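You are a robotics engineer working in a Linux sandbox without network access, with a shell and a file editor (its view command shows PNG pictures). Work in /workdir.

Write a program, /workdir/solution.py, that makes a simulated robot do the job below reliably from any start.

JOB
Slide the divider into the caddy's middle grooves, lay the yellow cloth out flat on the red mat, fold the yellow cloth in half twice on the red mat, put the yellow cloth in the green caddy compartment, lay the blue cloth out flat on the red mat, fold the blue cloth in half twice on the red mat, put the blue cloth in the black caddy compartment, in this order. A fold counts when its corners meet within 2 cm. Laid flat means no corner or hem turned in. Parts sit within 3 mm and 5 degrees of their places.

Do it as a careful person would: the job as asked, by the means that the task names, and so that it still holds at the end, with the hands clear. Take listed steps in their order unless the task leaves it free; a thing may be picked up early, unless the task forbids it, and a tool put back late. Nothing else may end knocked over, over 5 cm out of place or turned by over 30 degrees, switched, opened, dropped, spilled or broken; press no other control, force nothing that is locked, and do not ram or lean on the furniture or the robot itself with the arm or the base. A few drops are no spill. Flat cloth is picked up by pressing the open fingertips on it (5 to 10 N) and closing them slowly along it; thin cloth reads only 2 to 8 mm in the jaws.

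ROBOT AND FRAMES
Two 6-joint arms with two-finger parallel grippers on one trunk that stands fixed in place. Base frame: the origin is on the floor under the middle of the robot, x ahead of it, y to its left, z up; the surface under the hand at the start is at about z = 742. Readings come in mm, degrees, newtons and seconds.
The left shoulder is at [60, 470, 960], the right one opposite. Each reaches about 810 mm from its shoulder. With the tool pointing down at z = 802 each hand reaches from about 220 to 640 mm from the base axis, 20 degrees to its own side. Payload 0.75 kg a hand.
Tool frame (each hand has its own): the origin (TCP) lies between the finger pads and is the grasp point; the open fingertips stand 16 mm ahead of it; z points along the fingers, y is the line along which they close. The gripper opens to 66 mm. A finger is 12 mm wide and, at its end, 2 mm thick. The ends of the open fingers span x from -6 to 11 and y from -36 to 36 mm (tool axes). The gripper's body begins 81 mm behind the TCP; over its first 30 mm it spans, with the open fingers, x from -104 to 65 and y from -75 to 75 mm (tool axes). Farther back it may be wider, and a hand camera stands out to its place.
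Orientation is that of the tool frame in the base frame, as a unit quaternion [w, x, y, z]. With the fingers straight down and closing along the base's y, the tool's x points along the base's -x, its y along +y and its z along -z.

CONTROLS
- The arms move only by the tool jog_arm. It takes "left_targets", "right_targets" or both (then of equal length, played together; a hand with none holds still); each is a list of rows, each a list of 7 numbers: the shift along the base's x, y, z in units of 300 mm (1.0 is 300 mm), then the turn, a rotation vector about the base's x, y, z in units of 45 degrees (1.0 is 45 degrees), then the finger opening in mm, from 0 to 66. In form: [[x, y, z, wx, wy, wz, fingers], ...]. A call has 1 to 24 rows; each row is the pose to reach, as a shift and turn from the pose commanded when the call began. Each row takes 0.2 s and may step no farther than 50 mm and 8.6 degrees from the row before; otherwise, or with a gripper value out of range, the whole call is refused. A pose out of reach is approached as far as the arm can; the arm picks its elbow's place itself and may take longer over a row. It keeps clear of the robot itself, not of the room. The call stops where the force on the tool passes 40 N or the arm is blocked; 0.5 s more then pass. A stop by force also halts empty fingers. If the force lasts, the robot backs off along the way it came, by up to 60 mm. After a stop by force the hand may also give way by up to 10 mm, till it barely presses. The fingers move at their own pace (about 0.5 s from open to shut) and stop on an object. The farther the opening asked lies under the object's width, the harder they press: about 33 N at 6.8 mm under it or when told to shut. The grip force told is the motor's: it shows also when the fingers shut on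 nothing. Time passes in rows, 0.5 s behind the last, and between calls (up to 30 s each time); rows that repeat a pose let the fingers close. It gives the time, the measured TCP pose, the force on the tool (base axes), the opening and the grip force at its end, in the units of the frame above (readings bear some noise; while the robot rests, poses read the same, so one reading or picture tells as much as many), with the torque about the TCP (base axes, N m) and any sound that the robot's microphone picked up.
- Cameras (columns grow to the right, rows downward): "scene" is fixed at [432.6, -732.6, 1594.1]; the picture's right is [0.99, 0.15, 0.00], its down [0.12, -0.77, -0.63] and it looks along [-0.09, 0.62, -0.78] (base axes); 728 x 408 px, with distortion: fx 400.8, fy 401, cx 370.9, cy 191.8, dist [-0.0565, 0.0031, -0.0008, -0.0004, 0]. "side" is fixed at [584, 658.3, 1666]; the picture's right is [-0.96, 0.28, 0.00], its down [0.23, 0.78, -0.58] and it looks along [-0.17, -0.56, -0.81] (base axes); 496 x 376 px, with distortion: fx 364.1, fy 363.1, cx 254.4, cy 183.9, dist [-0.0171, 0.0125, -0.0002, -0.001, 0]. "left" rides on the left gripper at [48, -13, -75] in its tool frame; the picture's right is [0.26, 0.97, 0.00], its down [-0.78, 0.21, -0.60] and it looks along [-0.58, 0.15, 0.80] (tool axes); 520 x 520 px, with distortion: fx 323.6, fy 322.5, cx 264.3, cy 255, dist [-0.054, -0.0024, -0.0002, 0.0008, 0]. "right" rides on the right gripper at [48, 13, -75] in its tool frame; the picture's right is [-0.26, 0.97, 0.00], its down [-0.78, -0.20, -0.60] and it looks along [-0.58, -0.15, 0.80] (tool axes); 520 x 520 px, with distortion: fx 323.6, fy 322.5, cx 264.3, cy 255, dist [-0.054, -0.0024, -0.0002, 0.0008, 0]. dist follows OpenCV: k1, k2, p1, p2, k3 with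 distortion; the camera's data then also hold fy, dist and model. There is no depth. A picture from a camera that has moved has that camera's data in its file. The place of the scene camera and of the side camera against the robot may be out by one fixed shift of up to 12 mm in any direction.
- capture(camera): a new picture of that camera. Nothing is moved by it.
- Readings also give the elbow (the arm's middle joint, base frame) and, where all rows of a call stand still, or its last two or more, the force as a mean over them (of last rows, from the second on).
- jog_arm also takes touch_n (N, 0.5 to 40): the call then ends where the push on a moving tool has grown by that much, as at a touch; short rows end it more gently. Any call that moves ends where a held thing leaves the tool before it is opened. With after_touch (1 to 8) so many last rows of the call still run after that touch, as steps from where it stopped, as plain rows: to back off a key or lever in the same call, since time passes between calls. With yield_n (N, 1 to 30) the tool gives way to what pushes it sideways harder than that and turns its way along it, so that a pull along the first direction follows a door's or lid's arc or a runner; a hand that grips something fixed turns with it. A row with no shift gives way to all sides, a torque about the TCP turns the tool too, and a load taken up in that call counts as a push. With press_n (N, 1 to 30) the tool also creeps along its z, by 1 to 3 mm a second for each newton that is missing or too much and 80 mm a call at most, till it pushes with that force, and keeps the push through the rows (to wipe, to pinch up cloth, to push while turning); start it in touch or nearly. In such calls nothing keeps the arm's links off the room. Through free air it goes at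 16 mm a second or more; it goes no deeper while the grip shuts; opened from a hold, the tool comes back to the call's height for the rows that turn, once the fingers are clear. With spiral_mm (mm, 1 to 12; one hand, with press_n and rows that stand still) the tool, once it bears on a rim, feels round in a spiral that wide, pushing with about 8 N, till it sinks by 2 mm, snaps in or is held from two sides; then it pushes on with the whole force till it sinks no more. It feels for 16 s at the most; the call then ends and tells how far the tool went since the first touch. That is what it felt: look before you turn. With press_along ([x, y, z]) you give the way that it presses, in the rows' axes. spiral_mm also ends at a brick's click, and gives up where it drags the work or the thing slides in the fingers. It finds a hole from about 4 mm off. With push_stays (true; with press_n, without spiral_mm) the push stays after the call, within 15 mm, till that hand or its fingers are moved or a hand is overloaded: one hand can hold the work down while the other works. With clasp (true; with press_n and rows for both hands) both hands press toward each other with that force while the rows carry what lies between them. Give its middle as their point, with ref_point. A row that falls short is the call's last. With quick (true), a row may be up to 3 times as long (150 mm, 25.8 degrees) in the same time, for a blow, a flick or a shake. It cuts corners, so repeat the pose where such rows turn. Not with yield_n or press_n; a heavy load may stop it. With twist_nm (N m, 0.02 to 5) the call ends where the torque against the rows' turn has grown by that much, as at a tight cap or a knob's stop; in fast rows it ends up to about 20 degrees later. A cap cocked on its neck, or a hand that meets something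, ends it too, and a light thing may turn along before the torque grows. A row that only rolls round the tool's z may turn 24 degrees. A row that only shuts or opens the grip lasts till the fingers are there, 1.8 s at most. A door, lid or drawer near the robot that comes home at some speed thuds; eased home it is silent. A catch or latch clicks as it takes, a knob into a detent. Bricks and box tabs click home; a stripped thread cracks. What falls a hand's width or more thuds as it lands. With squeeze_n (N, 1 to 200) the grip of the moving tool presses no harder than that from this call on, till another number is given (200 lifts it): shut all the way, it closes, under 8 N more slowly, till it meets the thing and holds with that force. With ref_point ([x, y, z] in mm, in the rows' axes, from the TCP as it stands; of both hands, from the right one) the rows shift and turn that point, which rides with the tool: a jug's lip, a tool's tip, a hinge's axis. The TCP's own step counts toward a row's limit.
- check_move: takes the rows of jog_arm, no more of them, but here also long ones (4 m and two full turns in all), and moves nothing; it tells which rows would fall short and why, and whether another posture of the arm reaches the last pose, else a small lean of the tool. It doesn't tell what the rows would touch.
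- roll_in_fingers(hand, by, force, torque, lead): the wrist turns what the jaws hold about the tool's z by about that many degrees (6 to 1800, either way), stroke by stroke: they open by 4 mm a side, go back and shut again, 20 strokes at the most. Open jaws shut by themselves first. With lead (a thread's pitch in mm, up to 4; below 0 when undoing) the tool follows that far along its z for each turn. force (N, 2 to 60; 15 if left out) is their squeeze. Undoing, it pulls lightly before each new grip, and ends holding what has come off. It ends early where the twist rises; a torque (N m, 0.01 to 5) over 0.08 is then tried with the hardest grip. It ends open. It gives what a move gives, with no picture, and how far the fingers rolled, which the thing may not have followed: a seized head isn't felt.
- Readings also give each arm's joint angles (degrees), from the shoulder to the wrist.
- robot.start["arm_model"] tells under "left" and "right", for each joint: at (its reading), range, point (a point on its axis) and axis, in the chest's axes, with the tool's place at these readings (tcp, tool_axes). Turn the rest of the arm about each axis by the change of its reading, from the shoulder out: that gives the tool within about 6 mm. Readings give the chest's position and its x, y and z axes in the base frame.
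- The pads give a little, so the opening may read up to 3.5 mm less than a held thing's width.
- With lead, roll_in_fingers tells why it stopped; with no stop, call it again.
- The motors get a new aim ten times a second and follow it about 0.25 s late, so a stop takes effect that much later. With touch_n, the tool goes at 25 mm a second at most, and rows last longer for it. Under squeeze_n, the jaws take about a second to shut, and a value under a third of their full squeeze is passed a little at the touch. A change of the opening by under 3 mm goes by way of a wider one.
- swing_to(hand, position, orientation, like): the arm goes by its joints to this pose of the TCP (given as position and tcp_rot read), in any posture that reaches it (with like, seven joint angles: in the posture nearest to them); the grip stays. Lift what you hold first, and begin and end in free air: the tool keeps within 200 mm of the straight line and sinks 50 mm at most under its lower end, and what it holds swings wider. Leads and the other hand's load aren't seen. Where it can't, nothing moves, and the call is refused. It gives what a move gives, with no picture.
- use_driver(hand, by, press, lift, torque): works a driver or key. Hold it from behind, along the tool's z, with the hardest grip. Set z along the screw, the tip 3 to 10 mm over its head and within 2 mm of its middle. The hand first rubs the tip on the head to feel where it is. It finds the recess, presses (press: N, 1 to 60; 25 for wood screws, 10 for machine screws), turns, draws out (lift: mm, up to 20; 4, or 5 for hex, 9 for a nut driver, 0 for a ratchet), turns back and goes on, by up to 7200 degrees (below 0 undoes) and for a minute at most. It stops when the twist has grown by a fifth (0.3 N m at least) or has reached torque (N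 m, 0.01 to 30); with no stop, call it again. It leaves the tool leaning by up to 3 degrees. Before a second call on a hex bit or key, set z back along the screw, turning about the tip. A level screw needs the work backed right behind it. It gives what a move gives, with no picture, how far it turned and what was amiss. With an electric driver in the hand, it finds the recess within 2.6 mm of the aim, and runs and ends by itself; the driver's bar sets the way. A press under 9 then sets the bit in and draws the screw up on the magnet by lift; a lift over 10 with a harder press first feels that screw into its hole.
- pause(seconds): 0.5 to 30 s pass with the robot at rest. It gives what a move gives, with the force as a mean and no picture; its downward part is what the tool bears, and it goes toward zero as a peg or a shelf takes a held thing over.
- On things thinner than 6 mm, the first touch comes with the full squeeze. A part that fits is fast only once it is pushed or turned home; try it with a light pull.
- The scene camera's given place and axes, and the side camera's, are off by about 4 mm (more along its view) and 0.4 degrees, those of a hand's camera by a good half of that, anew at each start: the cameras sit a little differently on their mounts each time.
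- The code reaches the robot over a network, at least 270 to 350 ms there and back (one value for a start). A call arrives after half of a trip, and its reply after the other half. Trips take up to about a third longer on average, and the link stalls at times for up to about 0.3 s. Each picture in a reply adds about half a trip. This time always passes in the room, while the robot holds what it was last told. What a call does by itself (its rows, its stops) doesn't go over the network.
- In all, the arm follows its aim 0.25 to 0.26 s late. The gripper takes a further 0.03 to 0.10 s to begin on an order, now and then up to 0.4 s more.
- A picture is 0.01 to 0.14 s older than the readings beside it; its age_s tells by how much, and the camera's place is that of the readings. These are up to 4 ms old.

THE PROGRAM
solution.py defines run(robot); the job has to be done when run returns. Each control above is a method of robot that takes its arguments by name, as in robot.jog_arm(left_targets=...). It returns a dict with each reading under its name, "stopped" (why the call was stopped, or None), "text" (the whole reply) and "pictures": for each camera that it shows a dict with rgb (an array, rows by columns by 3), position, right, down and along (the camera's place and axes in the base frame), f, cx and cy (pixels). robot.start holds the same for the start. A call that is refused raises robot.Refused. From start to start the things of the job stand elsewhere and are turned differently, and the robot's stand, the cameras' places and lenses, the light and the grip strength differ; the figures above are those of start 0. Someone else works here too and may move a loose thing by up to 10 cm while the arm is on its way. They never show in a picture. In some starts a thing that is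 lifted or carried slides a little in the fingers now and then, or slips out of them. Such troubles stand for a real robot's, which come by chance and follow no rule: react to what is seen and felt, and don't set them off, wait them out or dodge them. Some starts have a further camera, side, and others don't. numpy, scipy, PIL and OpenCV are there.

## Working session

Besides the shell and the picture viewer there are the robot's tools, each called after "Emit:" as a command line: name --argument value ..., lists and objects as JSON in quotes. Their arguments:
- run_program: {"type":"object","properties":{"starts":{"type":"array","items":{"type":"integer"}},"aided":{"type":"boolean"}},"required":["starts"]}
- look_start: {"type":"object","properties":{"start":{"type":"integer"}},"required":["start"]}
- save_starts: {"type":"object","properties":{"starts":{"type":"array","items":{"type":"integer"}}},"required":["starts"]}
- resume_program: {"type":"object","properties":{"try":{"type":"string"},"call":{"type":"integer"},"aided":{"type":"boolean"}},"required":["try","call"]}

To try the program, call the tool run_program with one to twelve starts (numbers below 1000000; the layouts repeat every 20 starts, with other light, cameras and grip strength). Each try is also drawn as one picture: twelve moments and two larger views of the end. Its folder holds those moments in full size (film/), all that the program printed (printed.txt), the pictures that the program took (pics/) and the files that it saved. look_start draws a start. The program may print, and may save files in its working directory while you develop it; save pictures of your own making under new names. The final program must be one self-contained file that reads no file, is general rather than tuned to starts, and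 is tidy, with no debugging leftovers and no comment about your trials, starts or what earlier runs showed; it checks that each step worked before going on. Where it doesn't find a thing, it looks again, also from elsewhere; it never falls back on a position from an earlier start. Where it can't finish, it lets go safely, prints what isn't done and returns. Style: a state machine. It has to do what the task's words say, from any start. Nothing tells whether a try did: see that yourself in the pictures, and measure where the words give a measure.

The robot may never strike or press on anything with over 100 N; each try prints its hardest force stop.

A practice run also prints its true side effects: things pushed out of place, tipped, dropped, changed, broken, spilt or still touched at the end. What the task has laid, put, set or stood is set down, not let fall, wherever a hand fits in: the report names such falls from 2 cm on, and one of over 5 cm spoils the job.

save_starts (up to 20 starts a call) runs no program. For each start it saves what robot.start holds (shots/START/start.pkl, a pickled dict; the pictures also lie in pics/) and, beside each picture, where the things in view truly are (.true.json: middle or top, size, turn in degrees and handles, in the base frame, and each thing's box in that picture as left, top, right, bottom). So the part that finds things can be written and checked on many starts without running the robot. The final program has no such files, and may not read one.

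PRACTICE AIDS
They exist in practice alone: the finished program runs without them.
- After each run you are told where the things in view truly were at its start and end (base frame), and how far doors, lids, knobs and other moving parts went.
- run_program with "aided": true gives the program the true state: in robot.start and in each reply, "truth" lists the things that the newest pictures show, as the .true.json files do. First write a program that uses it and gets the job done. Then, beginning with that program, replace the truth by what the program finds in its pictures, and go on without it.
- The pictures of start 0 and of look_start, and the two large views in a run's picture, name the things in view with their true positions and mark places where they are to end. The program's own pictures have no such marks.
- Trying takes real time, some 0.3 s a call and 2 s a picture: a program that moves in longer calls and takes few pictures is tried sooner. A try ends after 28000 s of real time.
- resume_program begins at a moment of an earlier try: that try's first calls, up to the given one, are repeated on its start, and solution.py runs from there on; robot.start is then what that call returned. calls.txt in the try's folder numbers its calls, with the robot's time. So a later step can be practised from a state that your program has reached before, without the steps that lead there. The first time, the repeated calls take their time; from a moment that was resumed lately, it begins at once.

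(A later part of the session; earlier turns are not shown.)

```bash
cd /workdir; cat src/c_arm.py src/d_cloth_sight.py
```

```text
# ---------------------------------------------------------------- arms

class Pose:
    """A hand's place, its heading about the vertical, the lean of its fingers and their opening."""

    def __init__(self, position, yaw, lean=(0.0, 0.0), grip=None):
        self.position = np.array(position, float)
        self.yaw = float(yaw)
        self.lean = np.array(lean, float)
        self.grip = grip

    @classmethod
    def of(cls, position, matrix, near_yaw):
        fingers = matrix[:, 2]
        lean = unit(fingers[:2]) * math.degrees(math.acos(np.clip(-fingers[2], -1, 1)))
        upright = turn([-lean[1], lean[0], 0]) @ matrix
        return cls(position, near_yaw + wrap(heading(-upright[:2, 0]) - near_yaw), lean)

    @property
    def matrix(self):
        return tool(self.yaw, length(self.lean), heading(self.lean))

    @property
    def tip(self):
        return self.position + self.matrix @ FINGERTIP

    def but(self, position=None, yaw=None, lean=None, grip=None, by=(0, 0, 0)):
        return Pose((self.position if position is None else position) + np.asarray(by, float),
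                    self.yaw if yaw is None else yaw, self.lean if lean is None else lean,
                    self.grip if grip is None else grip)

    def with_tip_at(self, tip):
        return self.but(by=np.asarray(tip, float) - self.tip)

    def blend(self, other, share):
        return Pose(self.position + share * (other.position - self.position),
                    self.yaw + share * (other.yaw - self.yaw), self.lean + share * (other.lean - self.lean),
                    self.grip + share * (other.grip - self.grip))


class Arm:
    """One arm's geometry, and a model of how far its readings lie from the truth.

    The model holds six joint offsets, a shift of the base and the hand camera's seat. It is learnt
    from the edges of the mat in the hand camera's pictures.
    """

    SPAN = 588.0
    PRIOR = np.r_[1.0, 0.5, 0.6, 2.5, 1.6, 2.2, 10.0, 10.0, 2.0, 2.6, 1.5, 2.6, 0.2, 0.2, 0.1]
    SLACK = np.diag([0.4, 0.4, 0.4, 0.05, 0.05, 0.05]) ** 2

    def __init__(self, hand, start):
        model = start["arm_model"][hand]
        points = np.array(model["point"], float)
        self.hand = hand
        self.shoulder = points[1] + start["chest position"]
        self.upper = length(points[3] - points[1])
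        self.fore = length(points[5] - points[3])
        self.wrist_to_tcp = length(np.array(model["tcp"]) - points[5])
        self.grip = OPEN
        self.information = np.diag(self.PRIOR ** -2.0)
        self.evidence = np.zeros(len(self.PRIOR))
        self.errors = np.zeros(len(self.PRIOR))

    def radial(self, position):
        return heading(np.asarray(position)[:2] - self.shoulder[:2])

    def elbow_for(self, wrists):
        """Where the elbow stands, upward, for wrists at these places."""
        way = wrists - self.shoulder
        flat = np.linalg.norm(way[..., :2], axis=-1, keepdims=True)
        span = np.clip(np.linalg.norm(way, axis=-1, keepdims=True), 50, self.upper + self.fore - 1)
        rise = (np.arctan2(way[..., 2:], flat)
                + np.arccos((self.upper ** 2 + span ** 2 - self.fore ** 2) / (2 * self.upper * span)))
        return self.shoulder + self.upper * (np.cos(rise) * way * [1, 1, 0] / flat + np.sin(rise) * UP)

    def joint_axes(self, pose):
        fingers = pose.matrix[:, 2]
        wrist = pose.position - self.wrist_to_tcp * fingers
        elbow = self.elbow_for(wrist)
        across = unit(np.cross(UP, wrist - self.shoulder))
        forearm = unit(wrist - elbow)
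        return [(UP, self.shoulder), (across, self.shoulder), (across, elbow),
                (forearm, wrist), (unit(np.cross(forearm, fingers)), wrist), (fingers, wrist)]

    def least_lean(self, read, way, most):
        """How much farther a pose has to lean that way for the arm to reach it, or None."""
        extra = np.arange(0, most, 1.0)
        leans = np.radians(read.lean + extra[:, None] * way)
        sizes = np.linalg.norm(leans, axis=1, keepdims=True) + 1e-9
        fingers = np.c_[leans / sizes * np.sin(sizes), -np.cos(sizes)]
        wrists = read.tip - (self.wrist_to_tcp + FINGERTIP[2]) * fingers
        elbows = self.elbow_for(wrists)
        forearms = (wrists - elbows) / self.fore
        across = np.cross(UP, unit(read.tip - self.shoulder))
        fits = ((np.linalg.norm(wrists - self.shoulder, axis=1) < self.SPAN)
                & (elbows[:, 2] > self.shoulder[2] + 0.22 * self.upper)
                & (np.cross(forearms, fingers) @ across > 0.17) & ((forearms * fingers).sum(axis=1) > -0.5))
        return float(extra[fits.argmax()]) if fits.any() else None

    def within_reach(self, read):
        out = toward(self.radial(read.tip))
        extra = self.least_lean(read, out, 95)
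        return read.but(lean=read.lean + extra * out).with_tip_at(read.tip) if extra else read

    def leaning(self, tip, yaw, level=False, least=0.0, grip=None):
        """The most upright pose with the fingertips there, or None; if level, both are at one height."""
        out = toward(self.radial(tip))
        way = toward(yaw) * np.sign(toward(yaw) @ out + 1e-9) if level else out
        pose = Pose(tip, yaw, least * way, grip).with_tip_at(tip)
        extra = self.least_lean(self.read_of(pose), way, 38 - least if level else 95)
        return None if extra is None else pose.but(lean=(least + extra + min(extra, 2)) * way).with_tip_at(tip)

    def error_terms(self, pose, camera=None):
        """How each of the model's numbers shifts and turns the tool, or else its camera, about the TCP."""
        terms = np.zeros((6, len(self.PRIOR)))
        for k, (axis, point) in enumerate(self.joint_axes(pose)):
            terms[:, k] = np.r_[np.radians(np.cross(axis, pose.position - point)), axis]
        terms[:3, 6:9] = np.eye(3)
        if camera is not None:
            terms[:3, 9:12] = pose.matrix
            for k, axis in enumerate(pose.matrix.T):
                terms[:, 12 + k] = np.r_[np.radians(np.cross(axis, pose.position - camera)), axis]
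        return terms

    def _moved(self, pose, sign):
        error = sign * self.error_terms(pose) @ self.errors
        return Pose.of(pose.position + error[:3], turn(error[3:]) @ pose.matrix, pose.yaw).but(grip=pose.grip)

    def true_of(self, read):
        return self._moved(read, 1)

    def read_of(self, true):
        return self._moved(true, -1)

    def learn(self, view, read, mat):
        fit = fit_to_mat(view, mat, read.position, 20.0, 6.0)
        if fit is None:
            return False
        terms = self.error_terms(read, view.position)
        noise = 0.2 * fit[1] + self.SLACK
        surprise = fit[0] - terms @ self.errors
        spread = noise + terms @ np.linalg.solve(self.information, terms.T)
        if surprise @ np.linalg.solve(spread, surprise) > 60:
            return False
        self.information += terms.T @ np.linalg.solve(noise, terms)
        self.evidence += terms.T @ np.linalg.solve(noise, fit[0])
        self.errors = np.linalg.solve(self.information, self.evidence)
        return True

    def place_camera(self, view, read):
        error = self.error_terms(read, view.position) @ self.errors
        view.correct(error[:3], turn(error[3:]), read.position)


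class Rig:
    """The robot: moves given as true poses, and pictures with true camera poses."""

    def __init__(self, robot):
        self.robot = robot
        self.reading = robot.start
        self.arms = {hand: Arm(hand, robot.start) for hand in HANDS}
        self.fixed = {name: None for name in ("scene", "side") if name in robot.start["pictures"]}
        self.casts = {}

    def read(self, hand):
        w, x, y, z = self.reading[hand + "_tcp_rot"]
        position = np.array(self.reading[hand + "_position"], float)
        pose = Pose.of(position, Rotation.from_quat([x, y, z, w]).as_matrix(), self.arms[hand].radial(position))
        return pose.but(grip=self.arms[hand].grip)

    def pose(self, hand):
        return self.arms[hand].true_of(self.read(hand))

    def opening(self, hand):
        return float(self.reading[hand + "_opening"])

    def picture(self, camera):
        view = View(self.robot.capture(camera=camera)["pictures"][camera], self.casts.get(camera))
        self.casts[camera] = view.cast
        return view

    def look(self, camera, learn_from=None):
        view = self.picture(camera)
        if camera in HANDS:
            if learn_from is not None:
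                self.arms[camera].learn(view, self.read(camera), learn_from)
            self.arms[camera].place_camera(view, self.read(camera))
        elif self.fixed[camera] is not None:
            view.correct(self.fixed[camera][:3], turn(self.fixed[camera][3:]), view.position)
        return view

    def jog(self, rows, **options):
        """Play rows of poses as they are to be read, as shifts from the present readings."""
        targets = {}
        for hand, poses in rows.items():
            now = self.read(hand)
            targets[hand + "_targets"] = [
                [*map(float, (pose.position - now.position) / 300),
                 *map(float, turn_vector(pose.matrix @ now.matrix.T) / 45), float(np.clip(pose.grip, 0, OPEN))]
                for pose in poses]
            self.arms[hand].grip = poses[-1].grip
        self.reading = self.robot.jog_arm(**targets, **options)
        return self.reading["stopped"]

    def rows_along(self, ways, step):
        """Rows that take the hands together through their true poses, leaning where the reach asks for it."""
        rows = [{hand: self.read(hand) for hand in ways}]
        for k in range(max(map(len, ways.values()))):
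            goals = {}
            for hand, way in ways.items():
                goal = self.arms[hand].read_of(way[min(k, len(way) - 1)])
                radial = self.arms[hand].radial(goal.position)
                goals[hand] = goal.but(yaw=radial + wrap(goal.yaw - radial),
                                       grip=rows[-1][hand].grip if goal.grip is None else goal.grip)
            for row in steps_between(rows[-1], goals, step, 7.0):
                row = {hand: self.arms[hand].within_reach(pose) for hand, pose in row.items()}
                rows += steps_between(rows[-1], row, 48.0, 8.0)
        return rows[1:]

    def move(self, ways, step=44.0, rest=0, **options):
        """Take the hands through their true poses. Gives why they stopped short, or None."""
        rows = self.rows_along({hand: way if isinstance(way, list) else [way] for hand, way in ways.items()}, step)
        rows += rows[-1:] * rest
        for _ in range(len(rows) // 20 + 4):
            now = {hand: self.read(hand) for hand in ways}
            now = {hand: pose.but(yaw=rows[0][hand].yaw + wrap(pose.yaw - rows[0][hand].yaw))
                   for hand, pose in now.items()}
            rows = steps_between(now, rows[0], 49.0, 8.2) + rows[1:]
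            stopped = self.jog({hand: [row[hand] for row in rows[:24]] for hand in ways}, **options)
            cut = re.search(r"in row (\d+).*left the tool|out of reach.*?row (\d+)", self.reading["text"])
            if stopped and "left the tool" not in stopped:
                return stopped
            if cut and stopped and any(self.is_empty(hand) for hand in ways):
                return stopped
            rows = rows[int(cut.group(1) or cut.group(2)) if cut else 24:]
            if not rows:
                return None
        return "out of reach"

    def is_empty(self, hand):
        """Whether a hand that is told to shut has nothing between its fingers."""
        return self.arms[hand].grip == 0 and (self.opening(hand) < 0.6 or self.squeeze(hand) < 1.5)

    def squeeze(self, hand):
        return float(self.reading[hand + "_gripper_force"])


def steps_between(starts, goals, step, twist):
    """Even steps of the hands from one set of poses to another."""
    count = max(1, *(math.ceil(max(length(goals[hand].position - start.position) / step,
                                   math.hypot(goals[hand].yaw - start.yaw, length(goals[hand].lean - start.lean)) / twist))
                     for hand, start in starts.items()))
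    return [{hand: start.blend(goals[hand], k / count) for hand, start in starts.items()} for k in range(1, count + 1)]


# ---------------------------------------------------------------- the cloth as seen from above

class Chart:
    """Where a cloth lies, from several views, on a grid of millimetres in the mat's frame."""

    LOW = np.array([-270, -222])
    HIGH = np.array([330, 520])

    def __init__(self, mat, colour, views, z=MAT_Z + 1.5):
        self.mat = mat
        local = np.stack(np.meshgrid(*map(np.arange, self.LOW, self.HIGH), indexing="ij"), axis=-1)
        points = np.concatenate([mat.world(local), np.full((*local.shape[:2], 1), z)], axis=-1)
        on_mat = (np.abs(local) < MAT_HALF - 2).all(axis=-1)
        cloth_votes, bare_votes = np.zeros((2, *on_mat.shape))
        for view in views:
            seen = view.colours_at(points)
            cloth = self.cloth_in(seen, colour)
            other = seen.is_blue() if colour == "yellow" else seen.is_yellow()
            bare = ~cloth & (seen.is_mat() | other | (seen.is_table() & ~on_mat))
            weight = view.sharpness_at(points)
            cloth_votes += weight * cloth
            bare_votes += weight * bare
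        self.bare = bare_votes * 1.5 > cloth_votes
        self.mask = ndimage.binary_fill_holes(largest_part(morph(cloth_votes > bare_votes * 1.5, cv2.MORPH_OPEN, 2)))
        self.area = int(self.mask.sum())

    @staticmethod
    def cloth_in(seen, colour):
        if colour == "yellow":
            core = morph(seen.is_yellow(), cv2.MORPH_OPEN, 2)
            return morph(core, cv2.MORPH_DILATE, 4) & (seen.blue < -0.55) & (seen.bright > 25)
        core = morph(morph(seen.is_blue(), cv2.MORPH_OPEN, 2), cv2.MORPH_CLOSE, 11) & ~seen.is_mat()
        rim = morph(core, cv2.MORPH_DILATE, 4) & morph(seen.is_mat(), cv2.MORPH_DILATE, 6)
        return core | (rim & (seen.red < 0.28) & (seen.bright > 50))

    def cells(self, xy):
        return np.moveaxis(self.mat.local(xy) - self.LOW, -1, 0)

    def covers(self, xy):
        return ndimage.map_coordinates(self.mask, self.cells(np.atleast_2d(xy)), order=0)

    def is_bare(self, xy):
        return ndimage.map_coordinates(self.bare, self.cells(np.atleast_2d(xy)), order=0)

    def outline(self):
        """Points a millimetre apart, anticlockwise, and whether bare ground is seen next to each."""
        contour = max(cv2.findContours(self.mask.astype(np.uint8), cv2.RETR_EXTERNAL, cv2.CHAIN_APPROX_NONE)[0], key=len)
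        points = self.mat.world(contour[:, 0, ::-1] + self.LOW)
        if cv2.contourArea(points.astype(np.float32), oriented=True) < 0:
            points = points[::-1]
        points = ndimage.gaussian_filter1d(points, 1.5, axis=0, mode="wrap")
        points = np.vstack([points, points[:1]])
        run = np.r_[0, np.cumsum(np.linalg.norm(np.diff(points, axis=0), axis=1))]
        points = np.column_stack([np.interp(np.arange(run[-1]), run, points[:, k]) for k in (0, 1)])
        along = np.roll(points, -3, axis=0) - np.roll(points, 3, axis=0)
        outward = along[:, ::-1] * [1, -1] / np.linalg.norm(along, axis=1, keepdims=True)
        return points + 0.5 * outward, self.is_bare(points + 6 * outward)

    def corners(self):
        points, free = self.outline()
        ahead, behind = np.roll(points, -22, axis=0) - points, points - np.roll(points, 22, axis=0)
        bend = wrap(np.degrees(np.arctan2(ahead[:, 1], ahead[:, 0]) - np.arctan2(behind[:, 1], behind[:, 0])))
        peaks = np.nonzero((bend > 35) & (bend == ndimage.maximum_filter1d(bend, 45, mode="wrap")))[0]
        return [Corner(np.roll(points, -k, axis=0), np.roll(free, -k)) for k in peaks]


def fit_line(points):
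    middle = points.mean(axis=0)
    way = np.linalg.svd(points - middle, full_matrices=False)[2][0]
    way = way * np.sign(way @ (points[-1] - points[0]))
    return middle, way, float(np.std((points - middle) @ left_of(way)))


def meeting(point, way, other_point, other_way):
    return point + way * ((other_point - point) @ left_of(other_way)) / (way @ left_of(other_way) + 1e-9)


class Corner:
    """A point of the outline with the two edges that leave it; the cloth lies to the left of the first."""

    def __init__(self, points, free):
        sides = points, np.roll(points[::-1], 1, axis=0)
        lines = [fit_line(side[5:38]) for side in sides]
        self.edges = [line[1] for line in lines]
        self.angle = (heading(self.edges[1]) - heading(self.edges[0])) % 360
        crossing = meeting(*lines[0][:2], *lines[1][:2])
        self.bluntness = length(crossing - points[0]) + lines[0][2] + lines[1][2]
        self.tip = crossing if length(crossing - points[0]) < 7 else points[0]
        self.inward = toward(heading(self.edges[0]) + self.angle / 2)
        self.free = float(np.r_[free[:38], free[-38:]].mean())
        self.runs = [self.straight_run(side) for side in sides]

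    @staticmethod
    def straight_run(side):
        """The farthest point to which the outline keeps near a straight line."""
        end = 30
        for k in range(35, min(len(side) // 2, 420), 5):
            if np.abs((side[:k] - side[0]) @ left_of(unit(side[k] - side[0]))).max() > 4 + 0.025 * k:
                break
            end = k
        return side[end]

    @property
    def doubt(self):
        """Near zero for a true corner of the cloth that lies flat."""
        return abs(self.angle - 90) / 20 + self.bluntness / 4 + 4 * (1 - self.free)
```

```bash
cd /workdir; cat dev/build.sh dev/hook.py dev/common.py dev/cloth2.py dev/e7.py
```

```text
#!/bin/bash
# build.sh [experiment.py ...]: concatenates src (and the hooks with an experiment) into solution.py
cd /workdir
if [ -n "$1" ]; then cat src/*.py dev/hook.py "$@" > solution.py; else cat src/*.py > solution.py; fi
python3 -m py_compile solution.py && date


# ---- development hooks
import pickle, time, traceback, os, json, glob
np.set_printoptions(suppress=True, precision=1, linewidth=170)
class Logged:
    def __init__(s, robot):
        s._r = robot; s.start = robot.start; s.Refused = robot.Refused; s.log = []; s.n = 0; s.t0 = time.time(); s.last = robot.start; s.tag = ''
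    def __getattr__(s, name):
        f = getattr(s._r, name)
        def call(**kw):
            t = time.time()
            rep = f(**kw); s.n += 1
            if name == 'capture':
                s.log.append(('cap', kw['camera'], dict(rep, reading=s.last, tag=s.tag, n=s.n)))
            else:
                if 'clock' in rep: s.last = rep
                s.log.append((name, kw, dict(rep, tag=s.tag, n=s.n, real=time.time() - t)))
            return rep
        return call
def say(rig, tag, *more):
    r = rig.reading; rig.robot.tag = tag
    with open('trace.txt', 'a') as f:
        print('#%d %s t=%.1f real=%.0f' % (rig.robot.n, tag, r['clock'], time.time() - rig.robot.t0), (r['stopped'] or '')[:70],
              *['| %s tip%s yaw%.0f lean%s F%s o%.1f g%.0f' % (h[0], rig.pose(h).tip, rig.pose(h).yaw, rig.pose(h).lean, np.array(r[h + '_contact_force']), r[h + '_opening'], r[h + '_gripper_force']) for h in HANDS], *more, file=f)
_look = Rig.look
def _logged_look(self, camera, *a, **k):
    v = _look(self, camera, *a, **k)
    p = self.robot.log[-1][2]['pictures'][camera]
    p['raw'] = {k: p[k] for k in ('position', 'right', 'down', 'along')}
    p['position'] = v.position; p['right'], p['down'], p['along'] = v.axes; p['cast'] = v.cast
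    return v
Rig.look = _logged_look
def start_number(robot):
    return int(os.getcwd().split('start')[-1].split('_')[0])
def checkpoint(rig, name, **extra):
    pickle.dump(dict(arms={h: a.__dict__ for h, a in rig.arms.items()}, fixed=rig.fixed, casts=rig.casts, n=rig.robot.n, **extra), open('cp_%s.pkl' % name, 'wb'))
    say(rig, 'CHECKPOINT ' + name)
def restore(robot, path):
    d = pickle.load(open(path, 'rb'))
    rig = Rig.__new__(Rig); rig.robot = robot; rig.reading = robot.start; rig.fixed = d['fixed']; rig.casts = d['casts']; rig.arms = {}
    for h in HANDS:
        rig.arms[h] = Arm.__new__(Arm); rig.arms[h].__dict__.update(d['arms'][h])
    robot.n = d['n']
    return rig, d
def run(robot):
    robot = Logged(robot)
    try:
        experiment(robot)
    except Exception:
        traceback.print_exc(file=open('trace.txt', 'a')); print(traceback.format_exc()[-600:])
    finally:
        pickle.dump(robot.log, open('log.pkl', 'wb'))

def survey_pose(mat, hand):
    s = SIDE[hand]
    return Pose(at(mat.world([-110, 200 * s]), 1080), -62 * s, grip=OPEN)

def calibrate(robot):
    rig = Rig(robot)
    mats = [m for m in (find_mat(View(robot.start['pictures'][c])) for c in rig.fixed) if m is not None]
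    mat = Frame(np.mean([m.origin for m in mats], axis=0), np.mean([m.yaw for m in mats]))
    for x, y, z, yaw, lean in ((-150, 170, 900, -35, 0), (-40, 200, 880, -70, 24), (170, 210, 900, -135, 0), (50, 220, 960, -105, 0)):
        rig.move({h: rig.arms[h].leaning(at(mat.world([x, y * SIDE[h]]), z), yaw * SIDE[h], least=lean, grip=OPEN) for h in HANDS})
        for h in HANDS: rig.look(h, mat)
    rig.move({h: survey_pose(mat, h) for h in HANDS})
    for h in HANDS: rig.look(h, mat)
    for c in rig.fixed:
        v = rig.picture(c); f = fit_to_mat(v, mat, v.position, 12.0, 0.5)
        if f is not None: rig.fixed[c] = f[0]
    say(rig, 'calibrated', mat.origin, rig.arms['left'].errors, rig.arms['right'].errors, rig.fixed)
    return rig, mat

def pinch_yaw(arm, xy, closing, prefer=None):
    prefer = arm.radial(xy) if prefer is None else prefer
    return prefer + wrap(closing + 90 - prefer, 180)

def close_rows(rig, hands, style, force=6):
    rows = {}
    for h in hands:
        now = rig.read(h)
        ops = [now.grip] + list(np.linspace(now.grip, 0, int(now.grip // 6) + 1)[1:])
        if style == 2: ops = [now.grip, now.grip, 0, 0]
        rows[h] = [now.but(grip=float(o), by=now.matrix[:, 0] * (0.6 * (k % 2) if style == 1 else 0)) for k, o in enumerate(ops)]
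    return rig.jog(rows, press_n=force, **({'squeeze_n': 40} if style == 2 else {}))

L_SIDE = 295.0

def over_mat(rig, mat, hand, x=10, y=205, z=1025, yaw=127):
    s = SIDE[hand]
    return rig.arms[hand].leaning(at(mat.world([x, y * s]), z), mat.yaw - yaw * s, grip=OPEN)

def survey(rig, mat, poses, tag, fixed=False):
    rig.move(poses); say(rig, tag)
    return [rig.look(h, mat) for h in poses] + ([rig.look(c) for c in rig.fixed] if fixed else [])

def hem_pinch(arm, corner, edge, op, turn_by=0.0, depth=12, margin=8):
    """edge 0 or 1: closing along that hem; 0.5 along the bisector"""
    half = math.radians(min(corner.angle, 170) / 2)
    if edge == 0.5:
        along = corner.inward; outer = corner.tip + along * min(10 / math.sin(half), 24)
    else:
        along = corner.edges[edge]; inside = left_of(along) * (1 - 2 * edge)
        outer = corner.tip + inside * depth + along * (margin + np.clip(depth / math.tan(2 * half), 0, 18))
    xy = outer + along * op / 2
    yaw = pinch_yaw(arm, xy, heading(along), arm.radial(xy) - np.clip(turn_by / 2, -70, 70))
    return arm.leaning(at(xy, MAT_Z + 1), yaw, level=True, grip=op)

def first_pinch(arm, corner, likes, op, turn_by):
    for e in likes(corner):
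        p = hem_pinch(arm, corner, e, op, turn_by)
        if p is not None: return p

def longer_first(c):
    e = int(length(c.runs[1] - c.tip) > length(c.runs[0] - c.tip))
    return e, 1 - e, 0.5

def refine(rig, mat, colour, views, corners):
    found = Chart(mat, colour, views + [rig.look(h) for h in corners]).corners()
    out = {}
    for h, c in corners.items():
        best = min(found, key=lambda f: length(f.tip - c.tip))
        out[h] = best if length(best.tip - c.tip) < 25 else c
    return out

def pinch(rig, poses, V, tag):
    rig.move({h: p.but(by=[0, 0, 18]) for h, p in poses.items()}, step=36)
    miss = {h: (p.tip - rig.pose(h).tip) * [1, 1, 0] for h, p in poses.items()}
    rig.move({h: p.but(by=[0, 0, 1] + 0.7 * miss[h]) for h, p in poses.items()}, step=12); say(rig, tag + ' down', *[p.tip for p in poses.values()])
    if V.get('pics'):
        for h in poses: rig.look(h)
    for wait in (6, 1, 1):
        rig.jog({h: [rig.read(h)] * wait + [rig.read(h).but(grip=0)] * 2 for h in poses}, press_n=V['force'], squeeze_n=40); say(rig, tag + ' closed')
        if all(rig.opening(h) < 12 for h in poses): break
    spots = {h: rig.pose(h) for h in poses}
    weak = [h for h in poses if rig.squeeze(h) < 15 and not rig.is_empty(h)]
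    if weak and V.get('tight'):
        rig.jog({h: [rig.read(h).but(grip=g) for g in (rig.opening(h) + 1.5, 0, 0)] for h in weak}); say(rig, tag + ' tightened')
    print(tag, *['%s%.1f/%.0f' % (h[0], rig.opening(h), rig.squeeze(h)) for h in poses], end='; ')
    return {h: p for h, p in spots.items() if not rig.is_empty(h)}

def get(rig, mat, colour, views, corners, likes, op, V, tag, turn_by=0.0):
    poses = {h: first_pinch(rig.arms[h], c, likes, op, turn_by) for h, c in corners.items()}
    if None in poses.values(): say(rig, 'unreachable', poses); print('unreachable', end='; '); return {}
    rig.move({h: p.but(by=[0, 0, 125]) for h, p in poses.items()}); say(rig, tag + ' hover')
    corners = refine(rig, mat, colour, views, corners)
    poses = {h: first_pinch(rig.arms[h], c, likes, op, turn_by) or poses[h] for h, c in corners.items()}
    return pinch(rig, poses, V, tag)

def draw_out(rig, mat, colour, spot, yaw):
    L = rig.arms['left']
    S, E = mat.world([50, -110 - mat.origin[1]]), np.array([290, mat.origin[1] + 320])
    xy = spot.tip[:2]; y0 = spot.yaw - L.radial(xy); y1 = np.clip(yaw - L.radial(E), -160, 160)
    P = lambda p, z, f: Pose(at(p, z), L.radial(p) + y0 + f * (y1 - y0), grip=0)
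    way = [P(xy, 950, 0.3), P((xy + S) / 2, 1150, 0.8), P(S, 1150, 1)]
    way += [P(S + (E - S) * f, z, 1) for f, z in ((0.12, 1090), (0.45, 920), (0.72, 800), (0.95, 770))] + [P(E + unit(S - E) * 0, 765, 1)]
    s = rig.move({'left': way}, step=40); say(rig, 'laid1', s)

def two_hand_lay(rig, mat, finals, span, drop, x_end, y_mid, travel, tag):
    now = {h: rig.pose(h) for h in HANDS}
    a, b = now['left'].tip[:2], now['right'].tip[:2]
    centre, head, gap = (a + b) / 2, heading(a - b), length(a - b); goal = mat.yaw + 90
    spot = lambda f: np.array([x_end - travel * (1 - f), y_mid])
    top = MAT_Z + drop + 30
    def ways(stations):
        out = {h: [] for h in HANDS}
        for c, z, f, d in stations:
            for h in HANDS:
                tip = at(c + SIDE[h] * d / 2 * toward(head + f * wrap(goal - head)), z)
                radial = rig.arms[h].radial(tip)
                y0 = wrap(now[h].yaw - rig.arms[h].radial(now[h].tip)); y1 = np.clip(finals[h] - radial, -165, 165)
                out[h].append(Pose(tip, radial + y0 + f * (y1 - y0), grip=0).with_tip_at(tip))
        return out
    s = rig.move(ways([(centre, MAT_Z + 110, 0.1, min(gap, span) - 10), ((centre + spot(0)) / 2, top, 0.75, span - 12), (spot(0), top, 1, span - 10)]), step=40, rest=2); say(rig, tag + ' hanging', s)
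    for c in rig.fixed: rig.look(c)
    s = rig.move(ways([(spot(f), MAT_Z + z, 1, span - 6) for f, z in ((0.15, drop * 0.9), (0.5, drop * 0.42), (0.8, 35), (1, 12))]), step=34); say(rig, tag + ' laid', s)

def release(rig, hands, V, tag):
    down = {h: rig.pose(h).with_tip_at(at(rig.pose(h).tip, MAT_Z + 4)).but(grip=0) for h in hands}
    rig.move({h: [p, p.but(grip=V['op'] + 14), p.but(grip=V['op'] + 14), p.but(by=[0, 0, 70], grip=V['op'] + 14)] for h, p in down.items()}, step=36); say(rig, tag + ' left')
    if V.get('pics'):
        for h in hands: rig.look(h)

def best_pair(chart):
    points, free = chart.outline()
    cs = [c for c in chart.corners() if c.doubt < 3]
    best = None
    for a in cs:
        for b in cs:
            if a is b: continue
            i, j = (np.linalg.norm(points - c.tip, axis=1).argmin() for c in (a, b))
            part = np.roll(points, -i, axis=0)[:(j - i) % len(points) + 1]
            d = length(b.tip - a.tip)
            if not 220 < d < 315: continue
            bow = np.abs((part - a.tip) @ left_of(unit(b.tip - a.tip))).max()
            cost = a.doubt + b.doubt + bow / 12 + abs(d - L_SIDE) / 30
            if best is None or cost < best[0]: best = (cost, a, b)
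    return best

def experiment(robot):
    k = start_number(robot) % 12
    colour = 'yellow' if k % 2 == 0 else 'blue'
    V = dict(op=[40, 32, 26][k // 2 % 3], force=7, flip=k // 6, tight=k // 2 % 2, pics=1)
    rig, mat = calibrate(robot)
    L, R = rig.arms['left'], rig.arms['right']
    say(rig, 'variant', colour, V); print(colour, *V.values(), end=': ')
    checkpoint(rig, 'start', mat=mat.__dict__)
    for attempt in range(3):
        views = survey(rig, mat, {'left': over_mat(rig, mat, 'left', -70 if colour == 'yellow' else 110, 340, 1024, 90), 'right': over_mat(rig, mat, 'right', -30, 330, 1040, 90)}, 'S heap%d' % attempt, True)
        corner = min(Chart(mat, colour, views).corners(), key=lambda c: c.doubt - max(length(r - c.tip) for r in c.runs) / 80)
        turn_by = wrap(-70 - heading(corner.inward))
        held = get(rig, mat, colour, views, {'left': corner}, longer_first, 66, V, 'A', turn_by)
        if held: break
    else: return
    draw_out(rig, mat, colour, held['left'], held['left'].yaw + turn_by)
    anchor = rig.pose('left')
    for attempt in range(3):
        views = survey(rig, mat, {'right': over_mat(rig, mat, 'right', 0, 60, 1010, 90)}, 'S tail%d' % attempt, True)
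        corner = min(Chart(mat, colour, views).corners(), key=lambda c: c.doubt - length(c.tip - anchor.tip[:2]) / 25)
        if attempt == 0:
            print('tail %.0f' % length(corner.tip - anchor.tip[:2]), end=' ')
        got = get(rig, mat, colour, views, {'right': corner}, longer_first, V['op'], V, 'C')
        if got: break
    else: return
    chord = anchor.tip[:2] - got['right'].tip[:2]
    finals = {h: rig.pose(h).yaw + wrap(90 - heading(chord)) for h in HANDS}
    two_hand_lay(rig, mat, finals, length(chord), 250, 280, mat.origin[1] + 40, -330, 'L1')
    release(rig, ['left'], V, 'L1')
    anchor = rig.pose('right')
    for attempt in range(3):
        views = survey(rig, mat, {'left': over_mat(rig, mat, 'left', 30, 120, 1010, 110)}, 'S apex%d' % attempt, True)
        corner = min(Chart(mat, colour, views).corners(), key=lambda c: c.doubt + max(abs(length(c.tip - anchor.tip[:2]) - 270) - 30, 0) / 20 - (c.tip[0] - 280) / 150)
        if attempt == 0: checkpoint(rig, 'apex', mat=mat.__dict__); print('apex %.0f' % length(corner.tip - anchor.tip[:2]), end=' ')
        turn_by = wrap(90 - heading(corner.tip - anchor.tip[:2]))
        got = get(rig, mat, colour, views, {'left': corner}, longer_first, V['op'], V, 'D', turn_by)
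        if got: break
    else: return
    chord = got['left'].tip[:2] - anchor.tip[:2]
    finals = {'left': got['left'].yaw + wrap(90 - heading(chord)), 'right': anchor.yaw}
    span = np.clip(length(chord), L_SIDE - 2 * (V['op'] + 8), L_SIDE - 24)
    if V['flip']: two_hand_lay(rig, mat, finals, span, 280, 285, mat.origin[1] / 2, -370, 'L2')
    else: two_hand_lay(rig, mat, finals, span, 280, 625, mat.origin[1] / 2, 340, 'L2')
    release(rig, HANDS, V, 'L2')
    for n in range(2):
        views = survey(rig, mat, {h: over_mat(rig, mat, h) for h in HANDS}, 'S after%d' % n)
        checkpoint(rig, 'after%d' % n, mat=mat.__dict__)
        chart = Chart(mat, colour, views); print('area', chart.area // 1000, end=' ')
        pair = best_pair(chart)
        if pair is None or n == 1: return
        _, a, b = pair
        corners = {'left': a, 'right': b} if a.tip[1] > b.tip[1] else {'left': b, 'right': a}
        chord = unit(corners['left'].tip - corners['right'].tip)
        across = lambda c: sorted((0, 1), key=lambda e: abs(c.edges[e] @ chord)) + [0.5]
        held = get(rig, mat, colour, views, corners, across, V['op'], V, 'P', wrap(90 - heading(chord)))
        if len(held) < 2: return
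        chord = held['left'].tip[:2] - held['right'].tip[:2]
        two_hand_lay(rig, mat, {h: held[h].yaw + wrap(90 - heading(chord)) for h in HANDS}, length(chord), 265, 290, mat.origin[1] / 2, -350, 'L3')
        release(rig, HANDS, V, 'L3')
```

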